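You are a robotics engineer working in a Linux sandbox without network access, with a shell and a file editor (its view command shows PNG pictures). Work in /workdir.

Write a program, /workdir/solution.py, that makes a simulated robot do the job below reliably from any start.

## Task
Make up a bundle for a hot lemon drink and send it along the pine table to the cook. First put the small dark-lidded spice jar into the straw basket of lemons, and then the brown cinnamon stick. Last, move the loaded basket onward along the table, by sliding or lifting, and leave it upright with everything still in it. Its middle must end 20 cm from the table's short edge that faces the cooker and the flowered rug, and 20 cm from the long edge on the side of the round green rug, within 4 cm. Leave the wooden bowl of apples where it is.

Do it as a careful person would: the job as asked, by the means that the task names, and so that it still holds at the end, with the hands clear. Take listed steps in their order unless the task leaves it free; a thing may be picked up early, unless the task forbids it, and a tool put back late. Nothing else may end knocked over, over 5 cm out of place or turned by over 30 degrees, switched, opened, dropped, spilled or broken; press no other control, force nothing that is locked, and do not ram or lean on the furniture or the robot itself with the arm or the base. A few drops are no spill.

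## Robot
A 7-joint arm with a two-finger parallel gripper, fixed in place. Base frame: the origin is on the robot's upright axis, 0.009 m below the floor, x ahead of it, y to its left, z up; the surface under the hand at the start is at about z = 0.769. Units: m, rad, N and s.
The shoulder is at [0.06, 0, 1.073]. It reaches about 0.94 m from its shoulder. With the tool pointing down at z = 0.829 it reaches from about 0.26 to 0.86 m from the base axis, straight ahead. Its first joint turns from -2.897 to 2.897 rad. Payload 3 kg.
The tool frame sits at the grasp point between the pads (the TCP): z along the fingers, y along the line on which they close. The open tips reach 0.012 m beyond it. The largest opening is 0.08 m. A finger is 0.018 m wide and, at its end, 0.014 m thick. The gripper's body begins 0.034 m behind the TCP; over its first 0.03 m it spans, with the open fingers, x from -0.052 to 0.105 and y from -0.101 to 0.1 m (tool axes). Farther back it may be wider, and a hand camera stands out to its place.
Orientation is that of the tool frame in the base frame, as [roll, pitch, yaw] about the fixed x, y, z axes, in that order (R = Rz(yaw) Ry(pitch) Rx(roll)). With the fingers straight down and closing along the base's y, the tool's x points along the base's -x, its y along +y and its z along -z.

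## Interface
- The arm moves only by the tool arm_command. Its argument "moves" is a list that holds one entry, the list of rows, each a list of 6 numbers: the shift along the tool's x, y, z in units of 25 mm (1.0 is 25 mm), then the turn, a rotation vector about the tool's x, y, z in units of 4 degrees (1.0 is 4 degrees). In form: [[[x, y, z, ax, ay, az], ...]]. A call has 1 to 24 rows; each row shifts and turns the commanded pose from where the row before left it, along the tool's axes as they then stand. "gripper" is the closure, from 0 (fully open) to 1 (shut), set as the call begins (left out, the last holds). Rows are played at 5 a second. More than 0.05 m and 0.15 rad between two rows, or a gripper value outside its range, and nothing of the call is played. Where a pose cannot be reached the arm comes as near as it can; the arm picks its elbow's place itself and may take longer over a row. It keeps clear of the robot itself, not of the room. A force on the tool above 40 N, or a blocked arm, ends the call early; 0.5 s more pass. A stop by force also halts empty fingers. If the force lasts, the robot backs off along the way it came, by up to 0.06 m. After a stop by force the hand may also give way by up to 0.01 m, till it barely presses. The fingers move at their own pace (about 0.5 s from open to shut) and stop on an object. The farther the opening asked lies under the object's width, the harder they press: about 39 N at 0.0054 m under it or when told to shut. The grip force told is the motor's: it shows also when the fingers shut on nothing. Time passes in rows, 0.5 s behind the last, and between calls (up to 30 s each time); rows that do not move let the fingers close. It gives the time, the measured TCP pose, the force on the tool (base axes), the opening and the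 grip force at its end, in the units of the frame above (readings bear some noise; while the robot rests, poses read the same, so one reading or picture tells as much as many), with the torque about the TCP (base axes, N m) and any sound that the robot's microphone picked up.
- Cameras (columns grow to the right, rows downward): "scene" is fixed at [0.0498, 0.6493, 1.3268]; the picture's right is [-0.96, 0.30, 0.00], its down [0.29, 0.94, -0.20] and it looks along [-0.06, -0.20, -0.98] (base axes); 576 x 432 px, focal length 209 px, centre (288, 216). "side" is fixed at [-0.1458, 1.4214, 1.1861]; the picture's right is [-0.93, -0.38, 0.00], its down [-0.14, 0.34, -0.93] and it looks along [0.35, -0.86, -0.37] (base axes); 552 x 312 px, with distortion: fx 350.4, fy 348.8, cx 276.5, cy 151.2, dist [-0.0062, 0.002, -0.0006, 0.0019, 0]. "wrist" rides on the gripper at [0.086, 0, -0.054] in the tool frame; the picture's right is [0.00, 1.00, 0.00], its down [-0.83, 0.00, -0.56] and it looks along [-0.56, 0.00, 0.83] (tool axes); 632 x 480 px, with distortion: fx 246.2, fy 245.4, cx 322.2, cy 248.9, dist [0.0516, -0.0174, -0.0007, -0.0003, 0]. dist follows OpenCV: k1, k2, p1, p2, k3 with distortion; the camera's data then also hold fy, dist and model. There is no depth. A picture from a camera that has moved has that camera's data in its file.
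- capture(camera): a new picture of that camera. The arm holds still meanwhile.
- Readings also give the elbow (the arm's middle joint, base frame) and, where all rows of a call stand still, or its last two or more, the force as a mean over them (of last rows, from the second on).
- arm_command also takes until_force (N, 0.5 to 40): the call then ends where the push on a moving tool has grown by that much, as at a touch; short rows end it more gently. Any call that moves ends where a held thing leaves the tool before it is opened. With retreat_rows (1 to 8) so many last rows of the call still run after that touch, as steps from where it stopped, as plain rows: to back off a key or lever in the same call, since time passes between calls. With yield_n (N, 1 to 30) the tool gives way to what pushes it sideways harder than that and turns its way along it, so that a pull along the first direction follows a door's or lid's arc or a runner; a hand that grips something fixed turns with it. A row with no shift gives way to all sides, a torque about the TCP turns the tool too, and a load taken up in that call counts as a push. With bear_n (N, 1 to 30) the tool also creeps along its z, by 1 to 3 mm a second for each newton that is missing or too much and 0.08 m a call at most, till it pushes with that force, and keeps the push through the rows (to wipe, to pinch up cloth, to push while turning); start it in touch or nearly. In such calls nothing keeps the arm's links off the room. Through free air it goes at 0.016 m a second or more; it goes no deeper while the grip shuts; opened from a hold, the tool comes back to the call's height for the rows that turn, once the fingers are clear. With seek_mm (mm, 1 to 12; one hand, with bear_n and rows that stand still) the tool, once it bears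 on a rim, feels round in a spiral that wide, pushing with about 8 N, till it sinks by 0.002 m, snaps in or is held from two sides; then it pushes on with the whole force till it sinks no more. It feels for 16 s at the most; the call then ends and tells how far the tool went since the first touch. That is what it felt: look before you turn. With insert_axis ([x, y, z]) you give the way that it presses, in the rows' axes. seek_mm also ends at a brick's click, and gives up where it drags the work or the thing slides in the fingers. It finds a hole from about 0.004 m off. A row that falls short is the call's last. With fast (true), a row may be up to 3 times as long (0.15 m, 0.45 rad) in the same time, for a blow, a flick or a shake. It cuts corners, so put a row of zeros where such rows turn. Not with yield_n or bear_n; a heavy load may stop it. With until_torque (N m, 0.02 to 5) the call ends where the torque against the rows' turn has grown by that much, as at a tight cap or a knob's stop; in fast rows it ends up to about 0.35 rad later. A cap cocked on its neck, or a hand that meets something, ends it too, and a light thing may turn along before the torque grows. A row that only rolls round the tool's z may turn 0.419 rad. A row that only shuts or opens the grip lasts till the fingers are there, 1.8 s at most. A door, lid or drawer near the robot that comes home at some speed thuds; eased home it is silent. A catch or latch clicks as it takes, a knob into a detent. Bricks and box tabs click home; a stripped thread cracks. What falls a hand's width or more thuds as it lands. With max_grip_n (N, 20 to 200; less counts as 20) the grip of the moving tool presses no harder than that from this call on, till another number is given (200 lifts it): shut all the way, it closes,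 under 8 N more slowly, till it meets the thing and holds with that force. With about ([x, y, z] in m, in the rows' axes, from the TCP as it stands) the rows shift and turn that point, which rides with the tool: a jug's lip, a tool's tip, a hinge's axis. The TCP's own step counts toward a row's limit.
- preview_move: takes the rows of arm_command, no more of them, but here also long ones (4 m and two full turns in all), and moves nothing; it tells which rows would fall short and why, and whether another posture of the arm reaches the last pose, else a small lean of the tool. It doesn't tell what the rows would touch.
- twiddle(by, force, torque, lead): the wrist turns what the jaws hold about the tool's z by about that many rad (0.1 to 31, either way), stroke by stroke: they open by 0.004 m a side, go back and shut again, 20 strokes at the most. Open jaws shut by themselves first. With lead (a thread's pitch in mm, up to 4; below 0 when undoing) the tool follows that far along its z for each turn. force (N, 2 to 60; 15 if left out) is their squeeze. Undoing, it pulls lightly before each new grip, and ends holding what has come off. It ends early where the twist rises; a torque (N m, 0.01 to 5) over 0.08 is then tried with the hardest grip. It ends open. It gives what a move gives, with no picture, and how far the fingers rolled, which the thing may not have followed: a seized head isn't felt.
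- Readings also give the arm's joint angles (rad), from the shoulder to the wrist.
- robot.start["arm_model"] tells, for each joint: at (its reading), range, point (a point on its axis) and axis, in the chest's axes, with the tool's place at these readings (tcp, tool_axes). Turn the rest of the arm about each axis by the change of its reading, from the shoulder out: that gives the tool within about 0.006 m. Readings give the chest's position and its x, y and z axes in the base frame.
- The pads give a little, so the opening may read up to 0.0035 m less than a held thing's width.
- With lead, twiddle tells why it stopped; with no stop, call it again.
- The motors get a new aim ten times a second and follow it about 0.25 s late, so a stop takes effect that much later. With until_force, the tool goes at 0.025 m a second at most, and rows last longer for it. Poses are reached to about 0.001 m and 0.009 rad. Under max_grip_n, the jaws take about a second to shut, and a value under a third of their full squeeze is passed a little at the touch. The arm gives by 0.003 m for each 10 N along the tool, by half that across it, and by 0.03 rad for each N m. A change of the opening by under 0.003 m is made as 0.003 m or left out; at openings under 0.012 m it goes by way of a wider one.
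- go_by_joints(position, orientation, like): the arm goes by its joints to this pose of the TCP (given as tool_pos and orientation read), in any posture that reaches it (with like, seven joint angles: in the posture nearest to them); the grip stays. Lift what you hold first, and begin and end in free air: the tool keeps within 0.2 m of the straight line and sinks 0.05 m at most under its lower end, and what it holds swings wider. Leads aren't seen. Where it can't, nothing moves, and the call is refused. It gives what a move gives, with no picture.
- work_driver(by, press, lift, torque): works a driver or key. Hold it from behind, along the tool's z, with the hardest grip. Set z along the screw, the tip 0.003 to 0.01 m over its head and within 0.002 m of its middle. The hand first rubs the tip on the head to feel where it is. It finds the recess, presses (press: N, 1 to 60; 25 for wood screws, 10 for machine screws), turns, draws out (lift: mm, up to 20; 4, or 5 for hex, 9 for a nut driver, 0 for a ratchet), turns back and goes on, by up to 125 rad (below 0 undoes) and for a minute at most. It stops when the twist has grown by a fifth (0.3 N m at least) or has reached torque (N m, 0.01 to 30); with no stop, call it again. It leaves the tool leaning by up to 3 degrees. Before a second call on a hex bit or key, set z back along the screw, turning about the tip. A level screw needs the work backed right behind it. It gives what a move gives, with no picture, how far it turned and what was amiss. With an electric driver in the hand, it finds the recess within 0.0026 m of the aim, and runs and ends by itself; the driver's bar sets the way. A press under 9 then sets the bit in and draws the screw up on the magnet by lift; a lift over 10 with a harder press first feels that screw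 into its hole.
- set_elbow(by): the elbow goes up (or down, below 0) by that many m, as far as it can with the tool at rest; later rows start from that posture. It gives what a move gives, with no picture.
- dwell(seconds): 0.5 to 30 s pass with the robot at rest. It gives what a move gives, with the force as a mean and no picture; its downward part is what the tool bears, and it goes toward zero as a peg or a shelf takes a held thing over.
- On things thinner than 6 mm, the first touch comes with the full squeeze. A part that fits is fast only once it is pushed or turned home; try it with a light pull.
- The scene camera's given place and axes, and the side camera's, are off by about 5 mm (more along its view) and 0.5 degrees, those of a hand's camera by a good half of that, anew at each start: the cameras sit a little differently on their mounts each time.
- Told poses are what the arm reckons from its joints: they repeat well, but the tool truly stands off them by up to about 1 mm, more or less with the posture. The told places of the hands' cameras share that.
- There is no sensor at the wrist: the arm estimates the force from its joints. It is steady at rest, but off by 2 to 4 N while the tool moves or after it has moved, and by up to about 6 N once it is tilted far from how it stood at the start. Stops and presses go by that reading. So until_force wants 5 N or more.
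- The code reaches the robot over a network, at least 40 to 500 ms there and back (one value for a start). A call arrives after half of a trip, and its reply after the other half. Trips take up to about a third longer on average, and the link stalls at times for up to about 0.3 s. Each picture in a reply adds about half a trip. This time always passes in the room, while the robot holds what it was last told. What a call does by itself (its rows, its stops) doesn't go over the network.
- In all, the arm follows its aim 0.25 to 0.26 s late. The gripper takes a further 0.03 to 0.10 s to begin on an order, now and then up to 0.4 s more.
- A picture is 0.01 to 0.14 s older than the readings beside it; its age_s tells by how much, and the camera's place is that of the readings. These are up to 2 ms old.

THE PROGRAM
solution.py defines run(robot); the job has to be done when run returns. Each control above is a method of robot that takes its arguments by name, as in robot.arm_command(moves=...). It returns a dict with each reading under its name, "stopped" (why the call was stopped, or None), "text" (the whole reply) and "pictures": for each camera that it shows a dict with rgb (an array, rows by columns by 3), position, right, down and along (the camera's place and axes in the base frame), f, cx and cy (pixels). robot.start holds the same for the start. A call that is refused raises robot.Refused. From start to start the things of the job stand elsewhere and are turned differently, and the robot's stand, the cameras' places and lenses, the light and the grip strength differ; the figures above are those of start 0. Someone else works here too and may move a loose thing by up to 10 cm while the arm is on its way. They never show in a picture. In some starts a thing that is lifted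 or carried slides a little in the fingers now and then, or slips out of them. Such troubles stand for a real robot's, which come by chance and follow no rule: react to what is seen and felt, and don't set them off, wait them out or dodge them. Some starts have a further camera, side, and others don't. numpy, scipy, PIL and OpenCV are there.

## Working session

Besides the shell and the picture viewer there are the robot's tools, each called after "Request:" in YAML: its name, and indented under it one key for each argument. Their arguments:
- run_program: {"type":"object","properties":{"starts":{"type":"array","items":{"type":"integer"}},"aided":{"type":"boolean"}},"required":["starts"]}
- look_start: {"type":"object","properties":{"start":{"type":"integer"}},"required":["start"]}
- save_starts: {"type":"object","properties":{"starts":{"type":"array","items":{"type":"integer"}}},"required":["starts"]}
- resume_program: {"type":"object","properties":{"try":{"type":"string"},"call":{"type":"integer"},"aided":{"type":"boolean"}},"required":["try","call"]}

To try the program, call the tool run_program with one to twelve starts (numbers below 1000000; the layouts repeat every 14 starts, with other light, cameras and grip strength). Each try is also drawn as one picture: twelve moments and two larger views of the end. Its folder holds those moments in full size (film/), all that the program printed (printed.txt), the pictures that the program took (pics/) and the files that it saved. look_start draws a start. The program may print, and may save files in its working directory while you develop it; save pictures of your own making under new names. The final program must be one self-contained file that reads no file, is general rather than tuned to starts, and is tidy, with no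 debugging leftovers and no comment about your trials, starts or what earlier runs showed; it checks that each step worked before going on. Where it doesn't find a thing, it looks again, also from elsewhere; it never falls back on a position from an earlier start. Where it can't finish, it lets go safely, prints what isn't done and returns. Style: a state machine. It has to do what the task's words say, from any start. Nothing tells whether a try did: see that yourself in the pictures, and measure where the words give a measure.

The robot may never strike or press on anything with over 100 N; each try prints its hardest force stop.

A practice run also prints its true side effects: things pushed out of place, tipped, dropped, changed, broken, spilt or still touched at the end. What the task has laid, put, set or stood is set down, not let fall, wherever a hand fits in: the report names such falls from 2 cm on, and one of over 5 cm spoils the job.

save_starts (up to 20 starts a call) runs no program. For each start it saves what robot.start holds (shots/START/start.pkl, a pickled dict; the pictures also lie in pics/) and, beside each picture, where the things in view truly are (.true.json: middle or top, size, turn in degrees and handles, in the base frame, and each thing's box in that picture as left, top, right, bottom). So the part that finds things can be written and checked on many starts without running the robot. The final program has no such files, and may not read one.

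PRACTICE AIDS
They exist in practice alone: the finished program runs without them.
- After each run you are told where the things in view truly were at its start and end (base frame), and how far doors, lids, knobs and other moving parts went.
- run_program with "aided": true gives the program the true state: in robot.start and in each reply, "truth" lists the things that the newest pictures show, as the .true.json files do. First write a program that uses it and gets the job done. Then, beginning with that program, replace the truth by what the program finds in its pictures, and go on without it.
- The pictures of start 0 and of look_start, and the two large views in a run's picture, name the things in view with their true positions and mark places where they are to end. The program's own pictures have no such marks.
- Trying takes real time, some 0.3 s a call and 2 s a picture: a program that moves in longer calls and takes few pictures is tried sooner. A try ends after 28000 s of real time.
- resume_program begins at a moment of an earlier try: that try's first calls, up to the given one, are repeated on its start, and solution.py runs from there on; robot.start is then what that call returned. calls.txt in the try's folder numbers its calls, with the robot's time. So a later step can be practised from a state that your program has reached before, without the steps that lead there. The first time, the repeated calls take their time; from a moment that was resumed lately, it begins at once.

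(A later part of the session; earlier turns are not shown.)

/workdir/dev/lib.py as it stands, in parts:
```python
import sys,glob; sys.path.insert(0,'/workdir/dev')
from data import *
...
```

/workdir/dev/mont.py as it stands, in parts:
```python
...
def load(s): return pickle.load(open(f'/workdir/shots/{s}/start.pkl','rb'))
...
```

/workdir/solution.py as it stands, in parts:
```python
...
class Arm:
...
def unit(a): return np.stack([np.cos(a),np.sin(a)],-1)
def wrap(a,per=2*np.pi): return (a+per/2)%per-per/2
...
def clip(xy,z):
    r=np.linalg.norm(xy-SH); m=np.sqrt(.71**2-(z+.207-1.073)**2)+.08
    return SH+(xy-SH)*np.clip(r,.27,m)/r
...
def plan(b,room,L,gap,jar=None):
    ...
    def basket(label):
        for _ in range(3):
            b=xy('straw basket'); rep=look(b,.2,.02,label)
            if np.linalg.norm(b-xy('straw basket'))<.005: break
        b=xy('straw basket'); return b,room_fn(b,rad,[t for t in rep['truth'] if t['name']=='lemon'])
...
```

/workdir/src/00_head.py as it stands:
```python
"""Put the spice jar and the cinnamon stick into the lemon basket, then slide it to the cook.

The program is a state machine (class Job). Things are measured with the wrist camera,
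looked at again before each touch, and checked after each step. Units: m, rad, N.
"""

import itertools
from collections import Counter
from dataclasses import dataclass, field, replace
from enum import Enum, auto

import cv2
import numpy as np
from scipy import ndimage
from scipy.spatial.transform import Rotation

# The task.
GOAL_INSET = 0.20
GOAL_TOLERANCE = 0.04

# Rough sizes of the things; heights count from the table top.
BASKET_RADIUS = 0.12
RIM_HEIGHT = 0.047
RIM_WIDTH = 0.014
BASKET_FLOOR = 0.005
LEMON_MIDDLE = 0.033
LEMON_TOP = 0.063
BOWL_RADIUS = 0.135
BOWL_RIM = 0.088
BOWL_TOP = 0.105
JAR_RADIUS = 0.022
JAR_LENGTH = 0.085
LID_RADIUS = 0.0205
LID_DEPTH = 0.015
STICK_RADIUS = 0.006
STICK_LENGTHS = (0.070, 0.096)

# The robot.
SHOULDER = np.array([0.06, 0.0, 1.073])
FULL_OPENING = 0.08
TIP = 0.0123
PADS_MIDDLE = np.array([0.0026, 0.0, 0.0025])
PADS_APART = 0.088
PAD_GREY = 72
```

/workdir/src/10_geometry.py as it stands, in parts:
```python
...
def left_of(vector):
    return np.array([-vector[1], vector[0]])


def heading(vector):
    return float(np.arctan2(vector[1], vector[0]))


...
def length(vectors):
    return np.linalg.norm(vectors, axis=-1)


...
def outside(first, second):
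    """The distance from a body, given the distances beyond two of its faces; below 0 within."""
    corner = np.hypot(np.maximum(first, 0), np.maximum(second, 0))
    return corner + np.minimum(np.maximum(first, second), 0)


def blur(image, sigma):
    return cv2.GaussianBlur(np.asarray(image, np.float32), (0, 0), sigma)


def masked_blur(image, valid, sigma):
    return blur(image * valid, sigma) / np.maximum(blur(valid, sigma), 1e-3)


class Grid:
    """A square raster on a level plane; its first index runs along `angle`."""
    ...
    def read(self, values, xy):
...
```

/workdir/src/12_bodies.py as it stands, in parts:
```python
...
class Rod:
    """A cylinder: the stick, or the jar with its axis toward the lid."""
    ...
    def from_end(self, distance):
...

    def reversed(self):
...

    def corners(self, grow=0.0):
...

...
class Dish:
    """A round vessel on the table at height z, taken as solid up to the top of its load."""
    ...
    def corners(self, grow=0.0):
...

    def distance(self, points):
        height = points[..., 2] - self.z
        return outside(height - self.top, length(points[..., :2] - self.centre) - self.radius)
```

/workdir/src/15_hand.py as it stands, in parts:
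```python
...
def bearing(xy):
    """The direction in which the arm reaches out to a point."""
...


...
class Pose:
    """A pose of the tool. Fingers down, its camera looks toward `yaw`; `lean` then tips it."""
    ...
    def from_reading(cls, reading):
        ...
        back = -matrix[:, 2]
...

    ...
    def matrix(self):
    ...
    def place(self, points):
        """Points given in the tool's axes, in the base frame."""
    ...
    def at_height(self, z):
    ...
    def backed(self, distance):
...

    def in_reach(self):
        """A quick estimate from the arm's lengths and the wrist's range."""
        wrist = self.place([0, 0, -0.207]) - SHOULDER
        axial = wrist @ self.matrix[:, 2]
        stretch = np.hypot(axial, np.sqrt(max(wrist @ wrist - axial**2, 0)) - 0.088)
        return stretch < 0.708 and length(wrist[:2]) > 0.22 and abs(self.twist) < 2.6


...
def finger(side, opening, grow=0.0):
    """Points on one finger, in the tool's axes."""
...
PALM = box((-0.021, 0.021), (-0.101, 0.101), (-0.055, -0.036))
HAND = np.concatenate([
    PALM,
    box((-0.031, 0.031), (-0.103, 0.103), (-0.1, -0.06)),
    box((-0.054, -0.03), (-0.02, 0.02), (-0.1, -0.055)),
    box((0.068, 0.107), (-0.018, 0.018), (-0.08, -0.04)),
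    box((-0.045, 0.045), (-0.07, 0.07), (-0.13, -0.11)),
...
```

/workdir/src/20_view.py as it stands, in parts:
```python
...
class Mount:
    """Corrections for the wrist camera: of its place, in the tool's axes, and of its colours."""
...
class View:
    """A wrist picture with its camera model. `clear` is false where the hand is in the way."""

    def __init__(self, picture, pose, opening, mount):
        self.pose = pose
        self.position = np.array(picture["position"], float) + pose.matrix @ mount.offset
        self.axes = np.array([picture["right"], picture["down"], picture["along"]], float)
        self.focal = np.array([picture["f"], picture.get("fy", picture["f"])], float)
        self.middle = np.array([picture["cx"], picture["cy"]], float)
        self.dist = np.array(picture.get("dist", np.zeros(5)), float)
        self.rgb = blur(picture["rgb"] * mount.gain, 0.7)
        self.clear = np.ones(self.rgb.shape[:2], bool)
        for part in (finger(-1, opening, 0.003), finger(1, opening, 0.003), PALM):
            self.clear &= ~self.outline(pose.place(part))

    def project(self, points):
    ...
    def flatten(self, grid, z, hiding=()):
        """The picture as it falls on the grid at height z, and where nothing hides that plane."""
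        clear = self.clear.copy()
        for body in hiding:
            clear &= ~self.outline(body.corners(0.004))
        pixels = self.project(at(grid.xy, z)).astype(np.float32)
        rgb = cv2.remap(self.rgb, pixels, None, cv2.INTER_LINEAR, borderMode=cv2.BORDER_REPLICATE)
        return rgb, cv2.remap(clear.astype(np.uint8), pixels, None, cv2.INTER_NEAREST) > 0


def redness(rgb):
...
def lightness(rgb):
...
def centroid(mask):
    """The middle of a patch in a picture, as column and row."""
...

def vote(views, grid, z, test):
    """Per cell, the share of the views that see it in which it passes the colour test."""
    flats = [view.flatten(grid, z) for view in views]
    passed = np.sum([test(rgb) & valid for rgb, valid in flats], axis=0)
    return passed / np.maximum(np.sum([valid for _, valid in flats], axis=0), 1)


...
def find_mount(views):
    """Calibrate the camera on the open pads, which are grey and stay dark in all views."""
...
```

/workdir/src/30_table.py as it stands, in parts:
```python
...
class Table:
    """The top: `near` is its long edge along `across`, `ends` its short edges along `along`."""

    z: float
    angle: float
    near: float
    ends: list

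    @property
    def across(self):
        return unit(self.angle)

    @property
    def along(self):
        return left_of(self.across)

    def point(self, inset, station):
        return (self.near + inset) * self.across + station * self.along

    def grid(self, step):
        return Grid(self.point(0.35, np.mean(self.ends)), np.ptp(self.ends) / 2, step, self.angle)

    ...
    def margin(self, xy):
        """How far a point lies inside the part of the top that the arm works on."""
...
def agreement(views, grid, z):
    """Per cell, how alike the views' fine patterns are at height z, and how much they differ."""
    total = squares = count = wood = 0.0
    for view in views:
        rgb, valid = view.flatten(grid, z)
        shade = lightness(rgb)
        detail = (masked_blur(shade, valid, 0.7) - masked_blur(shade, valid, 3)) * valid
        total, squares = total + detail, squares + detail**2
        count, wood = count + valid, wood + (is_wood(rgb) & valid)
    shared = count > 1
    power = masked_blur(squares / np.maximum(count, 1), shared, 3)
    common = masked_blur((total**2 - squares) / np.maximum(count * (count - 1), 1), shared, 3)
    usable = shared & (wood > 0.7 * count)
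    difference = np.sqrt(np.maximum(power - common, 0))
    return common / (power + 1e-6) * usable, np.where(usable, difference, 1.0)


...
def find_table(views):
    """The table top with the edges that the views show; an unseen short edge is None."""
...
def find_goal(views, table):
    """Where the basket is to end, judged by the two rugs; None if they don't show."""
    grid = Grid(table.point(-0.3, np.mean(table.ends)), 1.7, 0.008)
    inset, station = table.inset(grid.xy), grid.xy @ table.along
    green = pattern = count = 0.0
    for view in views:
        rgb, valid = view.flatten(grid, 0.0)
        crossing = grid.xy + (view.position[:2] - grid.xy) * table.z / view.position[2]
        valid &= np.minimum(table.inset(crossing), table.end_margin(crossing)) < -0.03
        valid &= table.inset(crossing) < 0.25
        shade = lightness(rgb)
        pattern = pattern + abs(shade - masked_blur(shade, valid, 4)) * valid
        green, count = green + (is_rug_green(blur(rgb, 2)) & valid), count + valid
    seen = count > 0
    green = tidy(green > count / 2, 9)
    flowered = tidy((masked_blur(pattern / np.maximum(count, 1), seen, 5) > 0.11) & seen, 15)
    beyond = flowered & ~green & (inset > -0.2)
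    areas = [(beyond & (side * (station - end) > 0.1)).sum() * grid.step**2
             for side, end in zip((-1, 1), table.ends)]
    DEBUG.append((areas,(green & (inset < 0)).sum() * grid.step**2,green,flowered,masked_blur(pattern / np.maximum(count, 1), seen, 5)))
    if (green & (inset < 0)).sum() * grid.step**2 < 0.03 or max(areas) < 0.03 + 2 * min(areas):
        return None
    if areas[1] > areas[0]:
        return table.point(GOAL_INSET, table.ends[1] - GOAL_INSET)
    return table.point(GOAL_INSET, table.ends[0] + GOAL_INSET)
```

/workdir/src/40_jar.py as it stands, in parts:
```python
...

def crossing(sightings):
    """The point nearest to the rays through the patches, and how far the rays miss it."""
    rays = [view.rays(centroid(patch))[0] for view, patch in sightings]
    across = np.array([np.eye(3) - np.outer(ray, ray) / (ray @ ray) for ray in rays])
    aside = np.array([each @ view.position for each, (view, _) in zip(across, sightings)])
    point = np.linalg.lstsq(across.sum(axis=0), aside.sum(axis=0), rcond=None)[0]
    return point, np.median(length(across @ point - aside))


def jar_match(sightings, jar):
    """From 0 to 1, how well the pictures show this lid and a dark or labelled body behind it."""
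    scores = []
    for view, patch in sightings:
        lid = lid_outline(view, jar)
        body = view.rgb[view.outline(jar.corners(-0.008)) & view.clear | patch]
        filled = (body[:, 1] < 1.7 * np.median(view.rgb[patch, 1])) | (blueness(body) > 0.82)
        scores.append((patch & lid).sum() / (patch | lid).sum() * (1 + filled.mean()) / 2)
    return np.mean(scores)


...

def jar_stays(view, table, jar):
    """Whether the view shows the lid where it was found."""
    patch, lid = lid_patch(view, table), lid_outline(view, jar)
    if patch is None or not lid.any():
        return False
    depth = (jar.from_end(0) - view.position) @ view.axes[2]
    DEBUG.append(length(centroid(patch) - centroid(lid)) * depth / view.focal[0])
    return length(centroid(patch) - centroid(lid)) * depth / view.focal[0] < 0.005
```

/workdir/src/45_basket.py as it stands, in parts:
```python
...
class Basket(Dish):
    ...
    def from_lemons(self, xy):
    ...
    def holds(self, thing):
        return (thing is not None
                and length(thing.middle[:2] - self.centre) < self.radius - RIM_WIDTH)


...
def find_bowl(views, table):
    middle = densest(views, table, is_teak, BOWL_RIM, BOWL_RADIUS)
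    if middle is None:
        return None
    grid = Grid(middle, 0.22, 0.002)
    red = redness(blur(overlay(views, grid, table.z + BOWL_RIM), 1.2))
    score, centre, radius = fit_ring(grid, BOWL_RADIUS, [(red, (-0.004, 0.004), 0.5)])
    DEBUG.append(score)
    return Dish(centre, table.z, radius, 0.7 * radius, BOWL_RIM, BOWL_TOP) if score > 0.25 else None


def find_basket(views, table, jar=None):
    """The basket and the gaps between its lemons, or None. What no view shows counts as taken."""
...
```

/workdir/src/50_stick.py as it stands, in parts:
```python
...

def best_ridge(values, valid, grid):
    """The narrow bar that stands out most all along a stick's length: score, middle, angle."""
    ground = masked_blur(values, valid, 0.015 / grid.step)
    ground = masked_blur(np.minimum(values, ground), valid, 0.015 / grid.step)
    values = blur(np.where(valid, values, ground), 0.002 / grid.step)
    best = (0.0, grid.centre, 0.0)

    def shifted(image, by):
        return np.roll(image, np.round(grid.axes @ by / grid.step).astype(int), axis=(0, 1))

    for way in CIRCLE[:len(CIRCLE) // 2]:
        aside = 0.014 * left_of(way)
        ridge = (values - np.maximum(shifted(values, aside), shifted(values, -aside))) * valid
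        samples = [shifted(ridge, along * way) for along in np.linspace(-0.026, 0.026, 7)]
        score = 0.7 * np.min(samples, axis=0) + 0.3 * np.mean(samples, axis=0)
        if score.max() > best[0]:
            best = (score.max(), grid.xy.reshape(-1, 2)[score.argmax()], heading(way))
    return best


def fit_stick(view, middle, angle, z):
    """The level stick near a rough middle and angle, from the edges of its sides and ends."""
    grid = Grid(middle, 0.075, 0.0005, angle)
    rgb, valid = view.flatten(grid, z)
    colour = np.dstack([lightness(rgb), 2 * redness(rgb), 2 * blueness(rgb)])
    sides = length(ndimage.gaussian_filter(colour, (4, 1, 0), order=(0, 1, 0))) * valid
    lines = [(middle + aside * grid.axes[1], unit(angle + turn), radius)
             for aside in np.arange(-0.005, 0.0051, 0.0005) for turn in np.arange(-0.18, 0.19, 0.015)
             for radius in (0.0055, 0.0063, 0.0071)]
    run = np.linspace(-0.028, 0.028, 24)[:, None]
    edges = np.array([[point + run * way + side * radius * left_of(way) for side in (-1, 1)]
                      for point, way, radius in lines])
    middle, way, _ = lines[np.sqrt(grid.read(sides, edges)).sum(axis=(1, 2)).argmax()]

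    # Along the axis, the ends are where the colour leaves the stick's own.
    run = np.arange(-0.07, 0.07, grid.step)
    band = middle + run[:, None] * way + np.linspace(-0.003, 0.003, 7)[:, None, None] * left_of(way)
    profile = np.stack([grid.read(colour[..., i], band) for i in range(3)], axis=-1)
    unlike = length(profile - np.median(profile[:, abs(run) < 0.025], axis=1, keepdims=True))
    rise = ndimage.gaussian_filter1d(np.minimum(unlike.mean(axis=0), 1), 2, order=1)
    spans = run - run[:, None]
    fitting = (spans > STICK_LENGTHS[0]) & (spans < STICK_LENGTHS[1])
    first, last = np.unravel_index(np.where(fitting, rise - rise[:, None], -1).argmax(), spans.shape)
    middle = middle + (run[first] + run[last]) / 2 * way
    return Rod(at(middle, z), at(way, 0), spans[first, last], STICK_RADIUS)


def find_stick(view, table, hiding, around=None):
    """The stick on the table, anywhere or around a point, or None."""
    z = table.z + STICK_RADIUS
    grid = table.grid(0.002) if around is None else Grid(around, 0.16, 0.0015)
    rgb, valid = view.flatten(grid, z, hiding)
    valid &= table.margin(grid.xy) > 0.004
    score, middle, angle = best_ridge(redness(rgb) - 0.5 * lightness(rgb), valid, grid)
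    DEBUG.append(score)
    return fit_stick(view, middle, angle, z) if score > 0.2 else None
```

View /workdir/tmp/a.png

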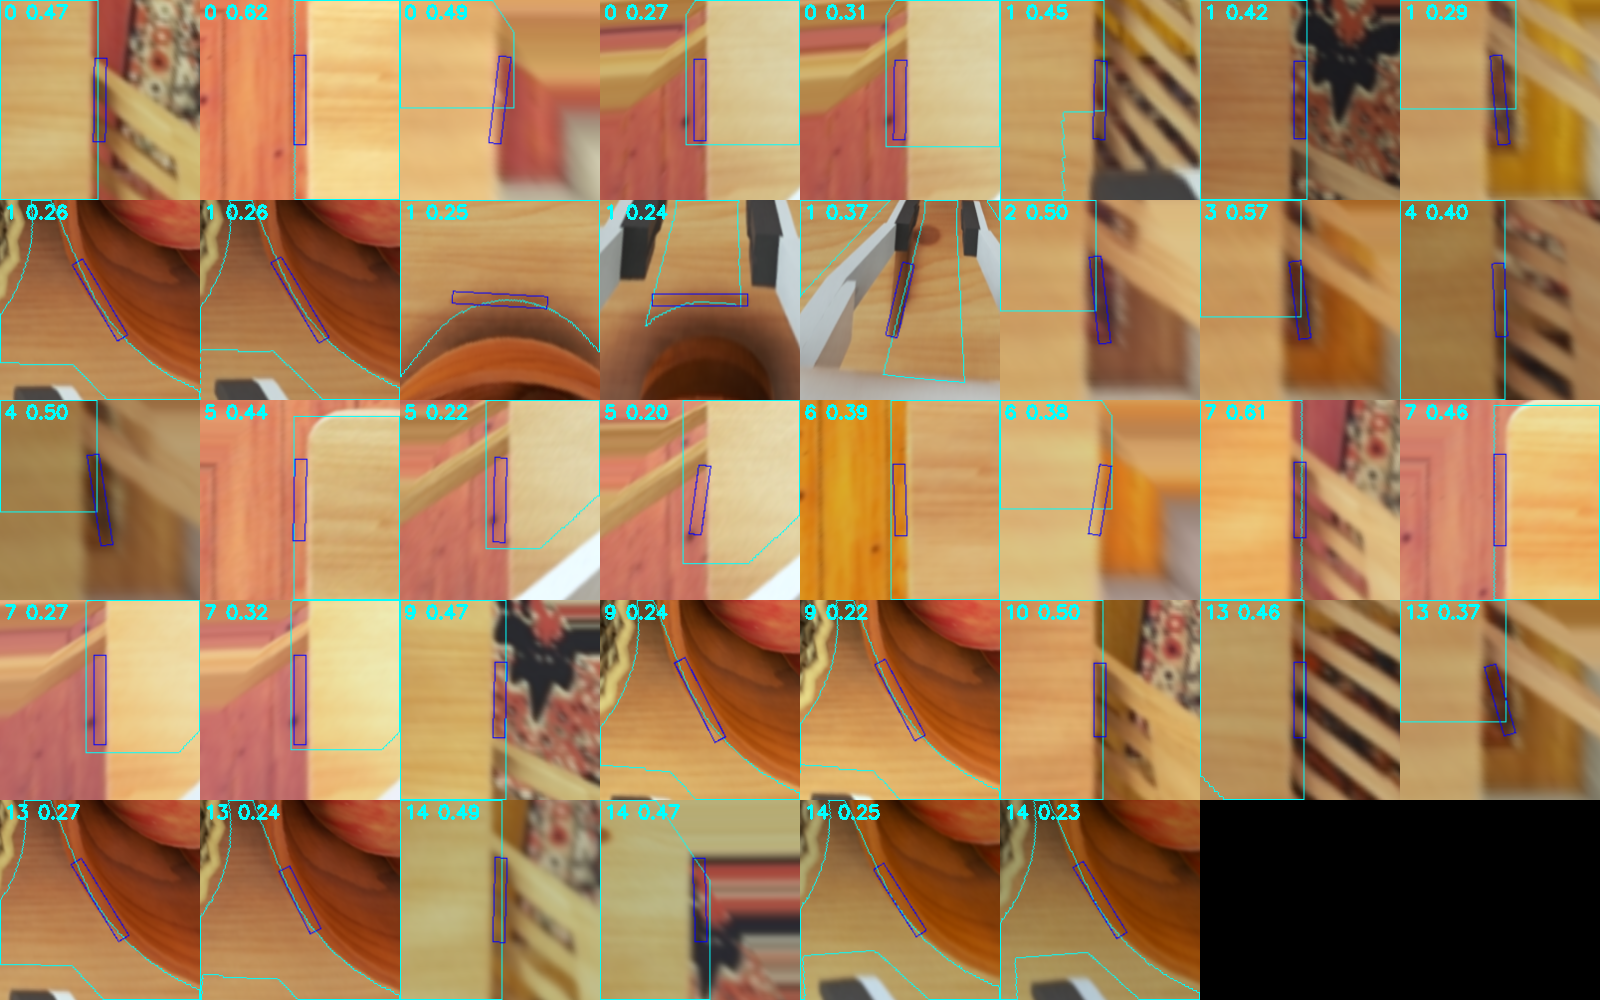

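```bash
cd /workdir && python - <<'E'
def sub(f,*pairs):
    s=open(f).read()
    for a,b in zip(pairs[::2],pairs[1::2]):
        assert a in s,(f,a)
        s=s.replace(a,b)
    open(f,'w').write(s)
open('dev/sub.py','w').write('''def sub(f,*pairs):
    f='/workdir/src/'+f if '/' not in f else f
    s=open(f).read()
    for a,b in zip(pairs[::2],pairs[1::2]):
        assert a in s,(f,a)
        s=s.replace(a,b)
    open(f,'w').write(s)
''')
sub('src/12_bodies.py','''        height = points[..., 2] - self.z
        return outside(height - self.top, length(points[..., :2] - self.centre) - self.radius)
''','''        height, aside = points[..., 2] - self.z, length(points[..., :2] - self.centre)
        return np.minimum(outside(height - self.rim, aside - self.radius),
                          outside(height - self.top, aside - 0.75 * self.radius))
''','''    @property
    def tilt(self):''','''    @property
    def centre(self):
        return self.middle[:2]

    @property
    def tilt(self):''')
sub('src/20_view.py','''            clear &= ~self.outline(body.corners(0.004))
''','''            clear &= ~self.outline(np.maximum(body.corners(0.004), [-np.inf, -np.inf, z]))
''','''def __init__(self, picture, pose, opening, mount):''','''def __init__(self, picture, pose, opening, mount, load=()):''',
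'''finger(1, opening, 0.003), PALM):''','''finger(1, opening, 0.003), PALM, *load):''',
'''def vote(views''','''def crossing(sightings):
    """The point nearest to the rays through a pixel of each view, and how far they miss it."""
    rays = [view.rays(pixel)[0] for view, pixel in sightings]
    across = np.array([np.eye(3) - np.outer(ray, ray) / (ray @ ray) for ray in rays])
    aside = np.array([each @ view.position for each, (view, _) in zip(across, sightings)])
    point = np.linalg.lstsq(across.sum(axis=0), aside.sum(axis=0), rcond=None)[0]
    return point, np.median(length(across @ point - aside))


def vote(views''')
s=open('src/40_jar.py').read()
s=s[:s.index('def crossing')]+s[s.index('def jar_match'):]
open('src/40_jar.py','w').write(s)
sub('src/40_jar.py','crossing(sightings)','crossing([(view, centroid(patch)) for view, patch in sightings])',
'def jar_stays(view, table, jar):','def jar_stays(view, table, jar, tolerance):','view.focal[0] < 0.005','view.focal[0] < tolerance')
sub('src/45_basket.py','(-0.004, 0.004), 0.5','(-0.01, -0.002), 0.5','''    for view in views:
        rgb, valid = view.flatten(grid, table.z + LEMON_MIDDLE, [jar] if jar else [])
''','''    hiding = [replace(jar, radius=0.8 * jar.radius)] if jar else []
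    for view in views:
        rgb, valid = view.flatten(grid, table.z + LEMON_MIDDLE, hiding)
''','''        return (thing is not None
                and length(thing.middle[:2] - self.centre) < self.radius - RIM_WIDTH)''','''        return thing is not None and length(thing.centre - self.centre) < self.foot''')
sub('src/15_hand.py','''    def in_reach(self):''','''    def turn_to(self, other):
        """The change of yaw on the way to another pose that keeps the wrist within its range."""
        return other.twist - self.twist + wrap(bearing(other.position) - bearing(self.position))

    def toward(self, other, share):
        return Pose(self.position + share * (other.position - self.position),
                    self.yaw + share * self.turn_to(other),
                    self.lean + share * (other.lean - self.lean))

    def in_reach(self):''')
s=open('src/50_stick.py').read()
s=s[:s.index('def find_stick')]+'''def sight_stick(view, table, basket, others):
    """The best sighting in one view, on the table or over the basket: score and Rod, or None."""
    grid, z = table.grid(0.002), table.z + STICK_RADIUS
    rgb, valid = view.flatten(grid, z, [basket, *others])
    valid &= table.margin(grid.xy) > 0.004
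    on_table = (*best_ridge(brownness(rgb), valid, grid, 0.026), z)

    grid, z = Grid(basket.centre, basket.radius + 0.05, 0.0015), table.z + LEMON_MIDDLE
    rgb, valid = view.flatten(grid, z, others)
    valid &= length(grid.xy - basket.centre) < basket.radius + 0.02
    over_basket = (*best_ridge(1.3 * redness(rgb), valid, grid, 0.016), z)

    DEBUG.append((on_table[0], over_basket[0]))
    score, middle, angle, z = max(on_table, over_basket, key=lambda ridge: ridge[0])
    return (score, fit_stick(view, middle, angle, z)) if score > 0.22 else None


def find_stick(views, table, basket, others):
    """The stick, or None. Over the basket, its height comes from two views."""
    seen = [(view, sight_stick(view, table, basket, others)) for view in views]
    seen = [(view, *sighting) for view, sighting in seen if sighting]
    if not seen:
        return None
    _, _, stick = max(seen, key=lambda each: each[1])
    on_table = stick.middle[2] < table.z + 2 * STICK_RADIUS
    same = [(view, rod) for view, _, rod in seen
            if length(rod.middle - stick.middle) < (0.006 if on_table else 0.04)]
    if on_table:
        stick.middle = np.mean([rod.middle for _, rod in same], axis=0)
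    elif len(same) > 1:
        point, _ = crossing([(view, view.project(rod.middle)) for view, rod in same])
        stick.middle = at(point, np.clip(point[2] - table.z, STICK_RADIUS, LEMON_TOP) + table.z)
    return stick


def stick_stays(view, table, stick):
    """Whether the view shows a dark brown bar all along where the stick was found."""
    grid = Grid(stick.centre, 0.06, 0.001)
    rgb, valid = view.flatten(grid, stick.middle[2])
    brown = blur(np.where(valid & (table.margin(grid.xy) > 0.004), brownness(rgb), np.nan), 0.7)
    line = stick.centre + np.linspace(-0.42, 0.42, 9)[:, None] * stick.span * stick.axis[:2]
    left, middle, right = (grid.read(brown, line + aside * left_of(stick.axis))
                           for aside in (0.015, 0, -0.015))
    contrast = middle - np.fmin(left, right)
    DEBUG.append(contrast)
    return (contrast > 0.15).sum() >= 2 and not (contrast < 0.1).any()


'''
open('src/50_stick.py','w').write(s)
sub('src/50_stick.py','''def best_ridge(values, valid, grid):
    """The narrow bar that stands out most all along a stick's length: score, middle, angle."""
    ground = masked_blur(values, valid, 0.015 / grid.step)
    ground = masked_blur(np.minimum(values, ground), valid, 0.015 / grid.step)
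    values = blur(np.where(valid, values, ground), 0.002 / grid.step)
''','''def brownness(rgb):
    return redness(rgb) - 0.5 * lightness(rgb)


def best_ridge(values, valid, grid, half):
    """The narrow bar that stands out most, `half` to each side: its score, middle and angle."""
    nearest = ndimage.distance_transform_edt(~valid, return_distances=False, return_indices=True)
    filling = (values[tuple(nearest)] + masked_blur(values, valid, 0.02 / grid.step)) / 2
    values = blur(np.where(valid, values, filling), 0.002 / grid.step)
''','np.linspace(-0.026, 0.026, 7)','np.linspace(-half, half, 7)',
'''    middle = middle + (run[first] + run[last]) / 2 * way
    return Rod(at(middle, z), at(way, 0), spans[first, last], STICK_RADIUS)
''','''    middle = middle + (run[first] + run[last]) / 2 * way
    slant = abs((middle - view.position[:2]) @ way) / (view.position[2] - z)
    span = spans[first, last] - 1.5 * STICK_RADIUS * slant
    return Rod(at(middle, z), at(way, 0), span, STICK_RADIUS)
''')
sub('src/00_head.py','''PAD_GREY = 72
''','''PAD_GREY = 72

# How the work is done; heights are those of the grasp point over the table top.
SURVEY_Z = 1.25
FAR_LOOK = 0.36
CLOSE_LOOK = 0.20
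TRAVEL_HEIGHT = 0.16
JAR_GRIP = 0.018
STICK_GRIP = 0.014
STICK_HEIGHT = 0.014
STICK_RELEASE = 0.018
RIM_OPENING = 0.028
RIM_LEAN = np.radians(18)
TOUCH_FORCE = 7
SOFT_GRIP = 20
FIRM_GRIP = 200

# Lengths of a row of motion, which lasts 0.2 s.
BRISK = 0.045
STEADY = 0.025
SLOW = 0.014
GUARDED = 0.005
CREEPING = 0.002
''')
E
cat > src/60_plans.py <<'E'
# ------------------------------------------------------------------ plans


def clearance(pose, opening, bodies):
    """How near the hand comes to the bodies on the last of its way into a pose."""
    parts = np.concatenate([HAND, finger(-1, opening), finger(1, opening)])
    points = np.concatenate([pose.backed(back).place(parts) for back in (0, 0.04, 0.08)])
    return min(body.distance(points).min() for body in bodies)


def ranked(options, bodies):
    """Of (cost, pose, opening), the grasps that are in reach and clear of the bodies, best first."""
    rated = [(clearance(pose, opening, bodies), cost, pose, opening)
             for cost, pose, opening in options if pose.in_reach()]
    rated.sort(key=lambda each: each[1] - min(each[0], 0.012))
    return [(pose, opening) for gap, _, pose, opening in rated if gap > 0.004]


def open_spot(table, bodies):
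    """A handy place on the table, as far as may be from its edges and from the bodies."""
    spots = table.grid(0.02).xy.reshape(-1, 2)
    spots = spots[abs(length(spots - SHOULDER[:2]) - 0.53) < 0.09]
    gaps = [body.distance(at(spots, table.z + 0.02)) for body in bodies]
    return spots[np.min([1.3 * table.margin(spots), *gaps], axis=0).argmax()]


def route(start, goal, table, bowl, width):
    """Points that lead to the goal, `width` clear of the bowl and on the robot's side of it."""
    keep = min(bowl.radius + width, length(goal - bowl.centre))
    side = -np.sign((goal - start) @ table.along)
    points = [start]
    while length(goal - points[-1]) > STEADY and len(points) < 80:
        point = points[-1] + 0.98 * STEADY * unit(heading(goal - points[-1]))
        if length(point - bowl.centre) < keep:
            angle = heading(points[-1] - bowl.centre) + 0.98 * side * STEADY / keep
            point = bowl.centre + keep * unit(angle)
        points.append(point)
    return points[1:] + [goal]


def jar_grasps(jar, table):
    """Grasps of the standing jar, from above."""
    position = at(jar.centre, table.z + JAR_LENGTH - JAR_GRIP)
    return [(0.002 * abs(turn) + cost, Pose(position, bearing(position) + turn), opening)
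            for turn in np.radians(np.arange(-90, 181, 15))
            for cost, opening in ((0.0, FULL_OPENING), (0.004, 0.064))]


def fallen_jar_grasps(jar):
    """Grasps across the fallen jar. The more the hand leans to the lid, the better."""
    yaw = heading(jar.axis)
    leaning = Pose(jar.from_end(0.02), yaw, min(jar.tilt, np.radians(50)) * unit(yaw))
    level = [Pose(jar.middle + 0.004 * UP, yaw + turn) for turn in (0, np.pi)]
    return [(cost - 0.2 * opening, pose, opening) for opening in (0.076, 0.06)
            for cost, pose in zip((0.0, 0.02, 0.02), [leaning, *level])]


def stick_grasps(stick, table):
    """Grasps near an end, with the rest of the stick ahead. Shutting lines up a skew one."""
    options = []
    for rod, skew in itertools.product((stick, stick.reversed()), (0, 0.3, -0.3, 0.6, -0.6)):
        point = rod.from_end(STICK_GRIP + 0.005 * abs(skew))
        pose = Pose(point + (STICK_HEIGHT - STICK_RADIUS) * UP, heading(-rod.axis) + skew)
        cost = 0.012 * abs(skew) + 0.0005 * abs(pose.twist) + 0.002 * (table.margin(point[:2]) < 0.02)
        options.append((cost, pose, 0.036 + 0.02 * abs(skew)))
    return options


def drag_poses(rod, outward):
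    """Poses that put the shut fingertips on a lying thing, leaning toward open space."""
    return [(0.004 * abs(lean - 0.4) + 0.004 * abs(turn),
             Pose(rod.middle + rod.radius * UP, outward + turn + flip,
                  lean * unit(outward + turn)).backed(TIP).shifted(0.009 * np.sin(lean) * UP), 0.0)
            for lean in (0.2, 0.4, 0.6, 0.8) for turn in (0, 0.4, -0.4)
            for flip in ((0, np.pi) if lean < 0.5 else (0,))]


def stick_berths(basket, bowl, span):
    """The roomiest poses that lay the stick on the basket's floor, and the room that each has."""
    ahead = np.linspace(0.003 - STICK_GRIP, span - STICK_GRIP - 0.003, 12)
    shape = np.array([[x, 0, STICK_RADIUS] for x in ahead]
                     + [[x, y, 0] for x in (-0.009, 0, 0.009) for y in (-0.021, 0.021)])
    spots = Grid(basket.centre, basket.foot, 0.002).xy.reshape(-1, 2)
    spots = spots[np.argsort(-basket.room(spots))[:1500]]
    z = basket.z + BASKET_FLOOR + STICK_HEIGHT
    poses, rooms = [], []
    for yaw in np.radians(np.arange(0, 360, 4)):
        outline = shape[:, :2] @ [unit(yaw), left_of(unit(yaw))]
        room = (basket.room(spots[:, None] + outline) - shape[:, 2]).min(axis=1)
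        best = Pose(at(spots[room.argmax()], z), yaw)
        if best.in_reach() and clearance(best, STICK_RELEASE, [bowl]) > 0.015:
            order = np.argsort(-room)[:250]
            poses += [Pose(at(spots[i], z), yaw) for i in order]
            rooms += list(room[order])
    order = np.argsort(rooms)[::-1][:6000]
    return [poses[i] for i in order], np.array(rooms)[order]


def gaps_to_jar(poses, span, places):
    """Per berth and place of the standing jar, the gap from the jar to the stick or the hand."""
    offsets = places - np.array([pose.position[:2] for pose in poses])[:, None]
    ways = unit(np.array([pose.yaw for pose in poses]))[:, None]
    ahead = (offsets * ways).sum(axis=-1)
    aside = length(offsets - ahead[..., None] * ways)
    blocks = ((-STICK_GRIP, span - STICK_GRIP, STICK_RADIUS), (-0.028, 0.028, 0.103),
              (-0.107, 0.053, 0.02))
    return np.min([outside(np.maximum(back - ahead, ahead - front), aside - half)
                   for back, front, half in blocks], axis=0) - JAR_RADIUS


def plan_jar(basket, bowl, span):
    """Where to stand the jar so that the stick fits in too, and the least gap that this leaves."""
    places = Grid(basket.centre, basket.foot, 0.002).xy.reshape(-1, 2)
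    room = basket.room(places) - JAR_RADIUS
    order = np.argsort(-room)[:max(1, min(500, (room > 0.002).sum()))]
    poses, rooms = stick_berths(basket, bowl, span)
    gaps = np.minimum(gaps_to_jar(poses, span, places[order]), rooms[:, None]).max(axis=0)
    gaps = np.minimum(gaps, room[order])
    return places[order][gaps.argmax()], gaps.max()


def plan_stick(basket, bowl, span, jar):
    """The pose that lays the stick beside the jar. A lemon may be brushed, the jar may not."""
    poses, rooms = stick_berths(basket, bowl, span)
    places = np.array([jar.from_end(back)[:2] for back in np.linspace(0.01, jar.span - 0.01, 5)])
    gaps = gaps_to_jar(poses, span, places).min(axis=1)
    DEBUG.append(np.minimum(rooms, np.minimum(gaps, 5 * gaps - 0.012)).max())
    return poses[np.minimum(rooms, np.minimum(gaps, 5 * gaps - 0.012)).argmax()]


def spreading_poses(basket):
    """Poses for the shut fingers between two lemons, the widest gap first."""
    ways = CIRCLE[np.argsort(-basket.room(basket.centre + 0.62 * basket.radius * CIRCLE))]
    return [Pose(at(basket.centre + 0.69 * basket.radius * way, basket.z + LEMON_MIDDLE),
                 heading(-way)) for way in ways
            if basket.from_lemons(basket.centre + 0.69 * basket.radius * way) > 0.008]


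def rim_grips(basket, bowl, jar, path):
    """Grips on the rim between two lemons, each with the poses that it can slide through."""
    rated = []
    for way, side in itertools.product(CIRCLE, (-1, 1)):
        pose = Pose(at(basket.centre + (basket.radius - 0.006) * way, basket.z + RIM_HEIGHT - 0.003),
                    heading(way) + side * np.pi / 2, RIM_LEAN * way)
        room = basket.from_lemons(basket.centre + (basket.radius - 0.04) * way)
        if room < 0.006 or not pose.in_reach() or clearance(pose, RIM_OPENING, [bowl, jar]) < 0.006:
            continue
        slide = list(itertools.takewhile(
            lambda each: each.in_reach() and bowl.distance(each.place(HAND)).min() > 0.012,
            (pose.shifted(at(point - basket.centre, 0)) for point in path)))
        if slide:
            worth = len(slide) / len(path) + 100 * min(room, 0.014) + 5 * room - 0.02 * abs(pose.twist)
            rated.append((worth, pose, slide))
    return [each[1:] for each in sorted(rated, key=lambda each: -each[0])]


E
cat > src/70_arm.py <<'E'
# ------------------------------------------------------------------ the arm


class Mishap(Exception):
    """A step went wrong; the job takes stock and goes on."""


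class Stuck(Exception):
    """The job can't be finished."""


class Arm:
    """Moves, grips and pictures. `load` holds the corners of a held thing in the tool's axes."""

    def __init__(self, robot):
        self.robot, self.reading = robot, robot.start
        self.mount = Mount()
        self.load, self.least_opening = [], None

    @property
    def pose(self):
        return Pose.from_reading(self.reading)

    @property
    def opening(self):
        return self.reading["opening"]

    def shot(self):
        return self.robot.capture(camera="wrist")["pictures"]["wrist"], self.pose, self.opening

    def view(self):
        return View(*self.shot(), self.mount, self.load)

    def rows(self, goals, step, turn=0.13):
        poses = [self.pose]
        for goal in goals:
            start = poses[-1]
            angle = abs(start.turn_to(goal)) + length(goal.lean - start.lean)
            count = 1 + int(max(length(goal.position - start.position) / step, angle / turn))
            poses += [start.toward(goal, (i + 1) / count) for i in range(count)]
        return [np.concatenate([
            (after.position - before.position) @ before.matrix / 0.025,
            Rotation.from_matrix(before.matrix.T @ after.matrix).as_rotvec() / np.radians(4),
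        ]).tolist() for before, after in zip(poses, poses[1:])]

    def reaches(self, goals):
        """Whether the robot itself expects to get through these poses."""
        try:
            reply = self.robot.preview_move(moves=[self.rows(goals, 0.15, 0.6)])
        except self.robot.Refused:
            return False
        return "every row is in reach" in reply["text"]

    def command(self, rows, **options):
        """Play rows. True if a touch that was asked for ended them."""
        self.reading = self.robot.arm_command(moves=[rows], **options)
        stopped = self.reading["stopped"] or ""
        if self.least_opening and ("left the tool" in stopped or self.opening < self.least_opening):
            self.load, self.least_opening = [], None
            raise Mishap("the thing slipped out of the fingers")
        if stopped and "as was asked" not in stopped:
            raise Mishap(stopped)
        return bool(stopped)

    def follow(self, goals, step=BRISK, **options):
        """Go through the poses. True if a touch that was asked for came first."""
        rows = self.rows(goals, step)
        for first in range(0, len(rows), 24):
            if self.command(rows[first:first + 24], **options):
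                return True
        pose, goal = self.pose, goals[-1]
        if length(goal.position - pose.position) > 0.012 or abs(pose.turn_to(goal)) > 0.1:
            raise Mishap("the arm fell short of its aim")
        return False

    def feel(self, goal, step=GUARDED):
        """Go gently to a pose. True if something stops the hand twice in the same place."""
        touched = None
        for _ in range(4):
            if touched:
                self.follow([touched.backed(0.004)])
            if not self.follow([goal], CREEPING if touched else step, until_force=TOUCH_FORCE):
                return False
            if touched and length(touched.position - self.pose.position) < 0.002:
                break
            touched = self.pose
        return True

    def open(self, opening=FULL_OPENING):
        self.load, self.least_opening = [], None
        self.command([[0.0] * 6], gripper=float(np.clip(1 - opening / FULL_OPENING, 0, 1)))

    def shut(self, force, widths, thing=None):
        """Grip, and make sure that something of the expected width is between the fingers."""
        before = self.opening
        self.command([[0.0] * 6] * 2, gripper=1.0, max_grip_n=force)
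        if not widths[0] < self.opening < widths[1]:
            self.open(before)
            raise Mishap("the fingers didn't shut on the thing")
        self.least_opening = 0.5 * self.opening
        self.load = [(thing.corners() - self.pose.position) @ self.pose.matrix] if thing else []


E
cat > src/80_job.py <<'E'
# ------------------------------------------------------------------ the job


class State(Enum):
    SURVEY = auto()
    FEEL_TABLE = auto()
    TAKE_STOCK = auto()
    MAKE_ROOM = auto()
    FIND_JAR = auto()
    STAND_JAR_UP = auto()
    TAKE_JAR = auto()
    STOW_JAR = auto()
    FIND_STICK = auto()
    TAKE_STICK = auto()
    STOW_STICK = auto()
    SLIDE_BASKET = auto()
    DONE = auto()


class Job:
    """The state machine. Each state has a method of its name, which returns the next state."""

    VISITS = {State.SURVEY: 3, State.TAKE_STOCK: 30}
    USUAL_VISITS = 12

    def __init__(self, robot):
        self.arm = Arm(robot)
        self.visits = Counter()
        self.table = self.goal = self.bowl = self.basket = self.jar = self.stick = None
        self.table_felt = False

    def run(self):
        state = State.SURVEY
        try:
            while state is not State.DONE:
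                state = self.step(state)
        except Stuck as reason:
            self.let_go()
            print(f"Stopped, as {reason}. Not done: {'; '.join(self.undone())}.")
        else:
            print("The jar and the stick are in the basket, which stands "
                  f"{100 * self.off_goal():.1f} cm from the cook's place.")

    def step(self, state):
        self.visits[state] += 1
        if self.visits[state] > self.VISITS.get(state, self.USUAL_VISITS):
            raise Stuck(f"{state.name} was tried too often")
        try:
            return getattr(self, state.name.lower())()
        except (Mishap, self.arm.robot.Refused) as mishap:
            print(f"{state.name}: {mishap}.")
            self.let_go()
            return State.TAKE_STOCK if self.table_felt else state

    def undone(self):
        steps = [f"putting the {name} into the basket"
                 for name, thing in (("jar", self.jar), ("stick", self.stick))
                 if not (self.basket and self.basket.holds(thing))]
        if not self.basket or self.off_goal() > GOAL_TOLERANCE:
            steps.append("moving the basket to the cook")
        return steps or ["the last check"]

    # States.

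    def survey(self):
        """Find the table, the cook's end of it, and roughly what stands on it."""
        turn = (0.0, 0.9, -0.9)[self.visits[State.SURVEY] - 1] or bearing(self.arm.pose.position)
        self.arm.open()
        shots = []
        for yaw in np.clip(turn, -1.2, 1.2) + np.array([0.45, 0, -0.45]):
            self.arm.follow([Pose(at(SHOULDER[:2] + 0.42 * unit(yaw), SURVEY_Z), yaw)])
            shots.append(self.arm.shot())
        self.arm.mount = find_mount([View(*shot, Mount()) for shot in shots])
        views = [View(*shot, self.arm.mount) for shot in shots]
        table = find_table(views)
        if table is None:
            raise Mishap("the table doesn't show")

        for station, turn in ((-0.4, -1.2), (-0.4, 0), (-0.13, 0), (0.13, 0), (0.4, 0), (0.4, 1.2)):
            self.arm.follow([Pose(at(table.point(0.05, station), SURVEY_Z), table.angle + turn)])
            views.append(self.arm.view())
        table = find_table(views)
        if table is None or None in table.ends:
            raise Mishap("the table's edges don't show")
        self.table, self.goal = table, find_goal(views, table)
        if self.goal is None:
            raise Mishap("the two rugs don't show")

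        middle = table.point(0.35, np.mean(table.ends))
        self.bowl = self.spot_bowl(views) or self.locate("bowl", middle)
        self.basket = self.spot_basket(views) or self.locate("basket", middle)
        self.jar = self.spot_jar(views) or self.locate("jar", middle)
        self.stick = self.spot_stick(views[4:8]) or self.locate("stick", middle)
        return State.FEEL_TABLE

    def feel_table(self):
        """Touch the top lightly in an open place, to know its height exactly."""
        spot = open_spot(self.table, [self.bowl, self.basket, self.jar, self.stick])
        pose = Pose(at(spot, self.table.z + TIP), bearing(spot))
        self.travel(pose.backed(0.1), 0.02)
        self.arm.feel(pose.backed(0.012))
        touched = self.arm.feel(pose.backed(-0.015), CREEPING)
        z = self.arm.pose.position[2] - TIP
        if not touched or abs(z - self.table.z) > 0.011:
            raise Mishap("the table isn't felt where it was seen")
        self.table.z = self.bowl.z = z
        self.table_felt = True
        return State.TAKE_STOCK

    def take_stock(self):
        """Look into the basket and pick the first step that isn't done."""
        self.basket = self.locate("basket", self.basket.centre)
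        jar = self.spot_jar(self.views)
        if not self.basket.holds(jar):
            tight = plan_jar(self.basket, self.bowl, self.stick.span)[1] < 0.002
            return State.MAKE_ROOM if tight and self.visits[State.MAKE_ROOM] < 2 else State.FIND_JAR
        self.jar = jar
        stick = self.spot_stick(self.views)
        if not self.basket.holds(stick):
            return State.FIND_STICK
        self.stick = stick
        return self.after_loading()

    def make_room(self):
        """Ease two lemons apart, so that both things can be set down on the basket's floor."""
        pose, _ = self.reachable([(pose, 0.0) for pose in spreading_poses(self.basket)
                                  if clearance(pose, 0.045, [self.bowl, self.jar]) > 0.005])
        if pose is None:
            return State.FIND_JAR
        self.travel(pose.backed(0.06), 0.0)
        if self.basket_stays():
            self.arm.feel(pose)
            self.arm.open(0.028 + 0.008 * self.visits[State.MAKE_ROOM])
            self.arm.open(self.arm.opening - 0.008)
        return State.TAKE_STOCK

    def find_jar(self):
        self.jar = self.locate("jar", self.jar.centre)
        if self.basket.holds(self.jar):
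            return State.FIND_STICK
        return State.TAKE_JAR if self.jar.tilt < 0.35 else State.STAND_JAR_UP

    def stand_jar_up(self):
        """Set the fallen jar on its foot in an open place, or at least lay it handily there."""
        pose, opening = self.reachable(ranked(fallen_jar_grasps(self.jar), [self.bowl, self.basket]))
        if pose is None:
            self.drag_out(self.jar)
            return State.FIND_JAR
        if not self.grasp_jar(pose, opening):
            return State.FIND_JAR
        spot = open_spot(self.table, [self.bowl, self.basket, self.stick])
        if length(pose.lean) > 0:
            lean = (length(pose.lean) - self.jar.tilt) * unit(bearing(spot))
            rest = Pose(at(spot, self.table.z + JAR_LENGTH - 0.02), bearing(spot), lean)
        else:
            yaw = bearing(spot) + np.pi / 2 + pose.yaw - heading(self.jar.axis)
            rest = Pose(at(spot, self.table.z + JAR_RADIUS + 0.004), yaw)
        self.carry(rest.shifted(0.04 * UP))
        self.jar.middle = rest.position
        self.set_down(rest, 0.02)
        self.arm.open()
        self.arm.follow([self.arm.pose.backed(0.06)], SLOW)
        return State.FIND_JAR

    def take_jar(self):
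        grasps = ranked(jar_grasps(self.jar, self.table), [self.bowl])
        pose, opening = self.reachable(grasps)
        if pose is None:
            raise Mishap("the hand can't get at the jar")
        return State.STOW_JAR if self.grasp_jar(pose, opening) else State.FIND_JAR

    def stow_jar(self):
        spot, _ = plan_jar(self.basket, self.bowl, self.stick.span)
        pose = Pose(at(spot, self.table.z + BASKET_FLOOR + JAR_LENGTH - JAR_GRIP), bearing(spot))
        return State.TAKE_STOCK if self.stow(pose, 0.058) else State.STOW_JAR

    def find_stick(self):
        self.stick = self.locate("stick", self.stick.centre)
        return self.after_loading() if self.basket.holds(self.stick) else State.TAKE_STICK

    def take_stick(self):
        grasps = ranked(stick_grasps(self.stick, self.table), [self.bowl, self.basket, self.jar])
        pose, opening = self.reachable(grasps)
        if pose is None:
            self.drag_out(self.stick)
            return State.FIND_STICK
        self.travel(pose.backed(0.03), opening)
        if not stick_stays(self.arm.view(), self.table, self.stick):
            return State.FIND_STICK
        self.arm.feel(pose)
        if not stick_stays(self.arm.view(), self.table, self.stick):
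            return State.FIND_STICK
        self.arm.shut(SOFT_GRIP, (0.007, 0.018), self.stick)
        return State.STOW_STICK

    def stow_stick(self):
        pose = plan_stick(self.basket, self.bowl, self.stick.span, self.jar)
        return State.TAKE_STOCK if self.stow(pose, STICK_RELEASE) else State.STOW_STICK

    def slide_basket(self):
        """Pinch the rim and slide the basket round the bowl, as far as this grip allows."""
        self.bowl = self.locate("bowl", self.bowl.centre, FAR_LOOK)
        path = route(self.basket.centre, self.goal, self.table, self.bowl, self.basket.radius + 0.015)
        for pose, slide in rim_grips(self.basket, self.bowl, self.jar, path)[:12]:
            if self.arm.reaches(self.way_to(pose) + slide[::-8][::-1]):
                break
        else:
            raise Mishap("no place on the rim is free and in reach")
        self.travel(pose.backed(0.06), RIM_OPENING)
        if not self.basket_stays():
            return State.TAKE_STOCK
        if self.arm.feel(pose) and length(self.arm.pose.position - pose.position) > 0.008:
            raise Mishap("the fingers don't get down over the rim")
        self.arm.shut(FIRM_GRIP, (0.003, 0.02))
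        offset = self.arm.pose.position - pose.position + 0.002 * UP
        self.arm.follow([each.shifted(offset) for each in slide], SLOW)
        self.basket.centre = path[len(slide) - 1]
        self.arm.open(RIM_OPENING)
        self.arm.follow([self.arm.pose.backed(0.07)], SLOW)
        return State.TAKE_STOCK

    # Looking.

    def spot_bowl(self, views):
        return find_bowl(views, self.table)

    def spot_basket(self, views):
        return find_basket(views, self.table, self.spot_jar(views))

    def spot_jar(self, views):
        return find_jar(views, self.table)

    def spot_stick(self, views):
        return find_stick(views, self.table, self.basket, [self.bowl, self.jar])

    def look_at(self, spot, height):
        """Two views of a place, from side by side."""
        yaw, z = bearing(spot), self.table.z + height
        farthest = 0.075 + np.sqrt(0.705**2 - (z + 0.207 - SHOULDER[2]) ** 2)
        distance = np.clip(length(spot - SHOULDER[:2]) - 0.1 * height, 0.29, farthest)
        views = []
        for side in (-1, 1):
            xy = SHOULDER[:2] + distance * unit(yaw) + side * 0.18 * height * left_of(unit(yaw))
            self.travel(Pose(at(xy, z), yaw), None if self.arm.load else FULL_OPENING)
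            views.append(self.arm.view())
        return views

    def locate(self, name, spot, close=CLOSE_LOOK):
        """Measure a thing from right above. If it doesn't show, look around and along the table."""
        stations = np.linspace(self.table.ends[0] + 0.2, self.table.ends[1] - 0.2, 4)
        lookouts = [(spot, FAR_LOOK)] + [(spot + 0.12 * way, close) for way in CIRCLE[::12]]
        lookouts += [(self.table.point(inset, station), FAR_LOOK)
                     for inset in (0.08, 0.4) for station in stations]
        height = close
        for _ in range(24):
            self.views = self.look_at(spot, height)
            thing = getattr(self, f"spot_{name}")(self.views)
            if thing and height == close and length(thing.centre - spot) < 0.04:
                return thing
            if not thing and not lookouts:
                break
            spot, height = (thing.centre, close) if thing else lookouts.pop(0)
        setattr(self, name, None)
        raise Stuck(f"the {name} is nowhere to be seen")

    def basket_stays(self):
        seen = find_basket([self.arm.view()], self.table)
        return seen is not None and length(seen.centre - self.basket.centre) < 0.018

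    def off_goal(self):
        return length(self.basket.centre - self.goal)

    def after_loading(self):
        """Aim well inside the tolerance, but don't fuss over the basket for ever."""
        share = 0.35 if self.visits[State.SLIDE_BASKET] < 4 else 0.65
        return State.DONE if self.off_goal() < share * GOAL_TOLERANCE else State.SLIDE_BASKET

    # Moving.

    def way_to(self, goal):
        """Up, across over everything on the table, and down."""
        z = self.table.z + TRAVEL_HEIGHT
        return [pose.at_height(z) for pose in (self.arm.pose, goal)
                if pose.position[2] < z - 0.005] + [goal]

    def travel(self, goal, opening=None):
        """Go to a pose; the fingers take their opening once they are above everything."""
        if self.arm.pose.position[2] < self.table.z + TRAVEL_HEIGHT - 0.005:
            self.arm.follow([self.arm.pose.at_height(self.table.z + TRAVEL_HEIGHT)], STEADY)
        if opening is not None and abs(opening - self.arm.opening) > 0.003:
            self.arm.open(opening)
        self.arm.follow(self.way_to(goal))

    def reachable(self, grasps):
        """The first of these poses and openings that the arm can get to, or two Nones."""
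        return next(((pose, opening) for pose, opening in grasps[:12]
                     if self.arm.reaches(self.way_to(pose.backed(0.04)) + [pose])), (None, None))

    def carry(self, goal):
        """Lift the held thing, away from the table's edge, and take it round the bowl."""
        here, z = self.arm.pose, self.table.z + TRAVEL_HEIGHT
        inward = max(0.08 - self.table.inset(here.position[:2]), 0) * self.table.across
        start = here.shifted(at(inward, 0)).at_height(z)
        self.arm.follow([here.shifted(0.01 * UP), start], SLOW)
        path = route(start.position[:2], goal.position[:2], self.table, self.bowl, 0.06)
        self.arm.follow([replace(start.toward(goal, (i + 1) / len(path)), position=at(point, z))
                         for i, point in enumerate(path)] + [goal], STEADY)

    def set_down(self, pose, doubt=0.006):
        """Lower the held thing till it rests. Returns how far above the pose that is."""
        if not self.arm.feel(pose.shifted(doubt * UP)):
            self.arm.feel(pose.shifted(-doubt * UP), CREEPING)
        return self.arm.pose.position[2] - pose.position[2]

    def grasp_jar(self, pose, opening):
        """Grip the jar, unless it turns out to have moved."""
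        self.travel(pose.backed(0.05), opening)
        if not jar_stays(self.arm.view(), self.table, self.jar, 0.006):
            return False
        if self.arm.feel(pose) and length(self.arm.pose.position - pose.position) > 0.008:
            raise Mishap("the fingers don't get down beside the jar")
        self.arm.shut(FIRM_GRIP, (0.036, 0.052), self.jar)
        return True

    def stow(self, pose, opening):
        """Set the held thing down in the basket. False, and still holding, if it needs a new plan."""
        self.carry(pose.shifted(0.09 * UP))
        patience = 0.02 + 0.005 * (self.visits[State.STOW_JAR] + self.visits[State.STOW_STICK])
        if self.basket_stays() and self.set_down(pose) < patience:
            self.arm.open(opening)
            self.arm.follow([pose.shifted(0.09 * UP)], SLOW)
            return True
        self.basket = self.locate("basket", self.basket.centre)
        self.jar = self.spot_jar(self.views) or self.jar
        return False

    def drag_out(self, rod):
        """With the fingertips on a thing that lies too near a vessel to be gripped, draw it away."""
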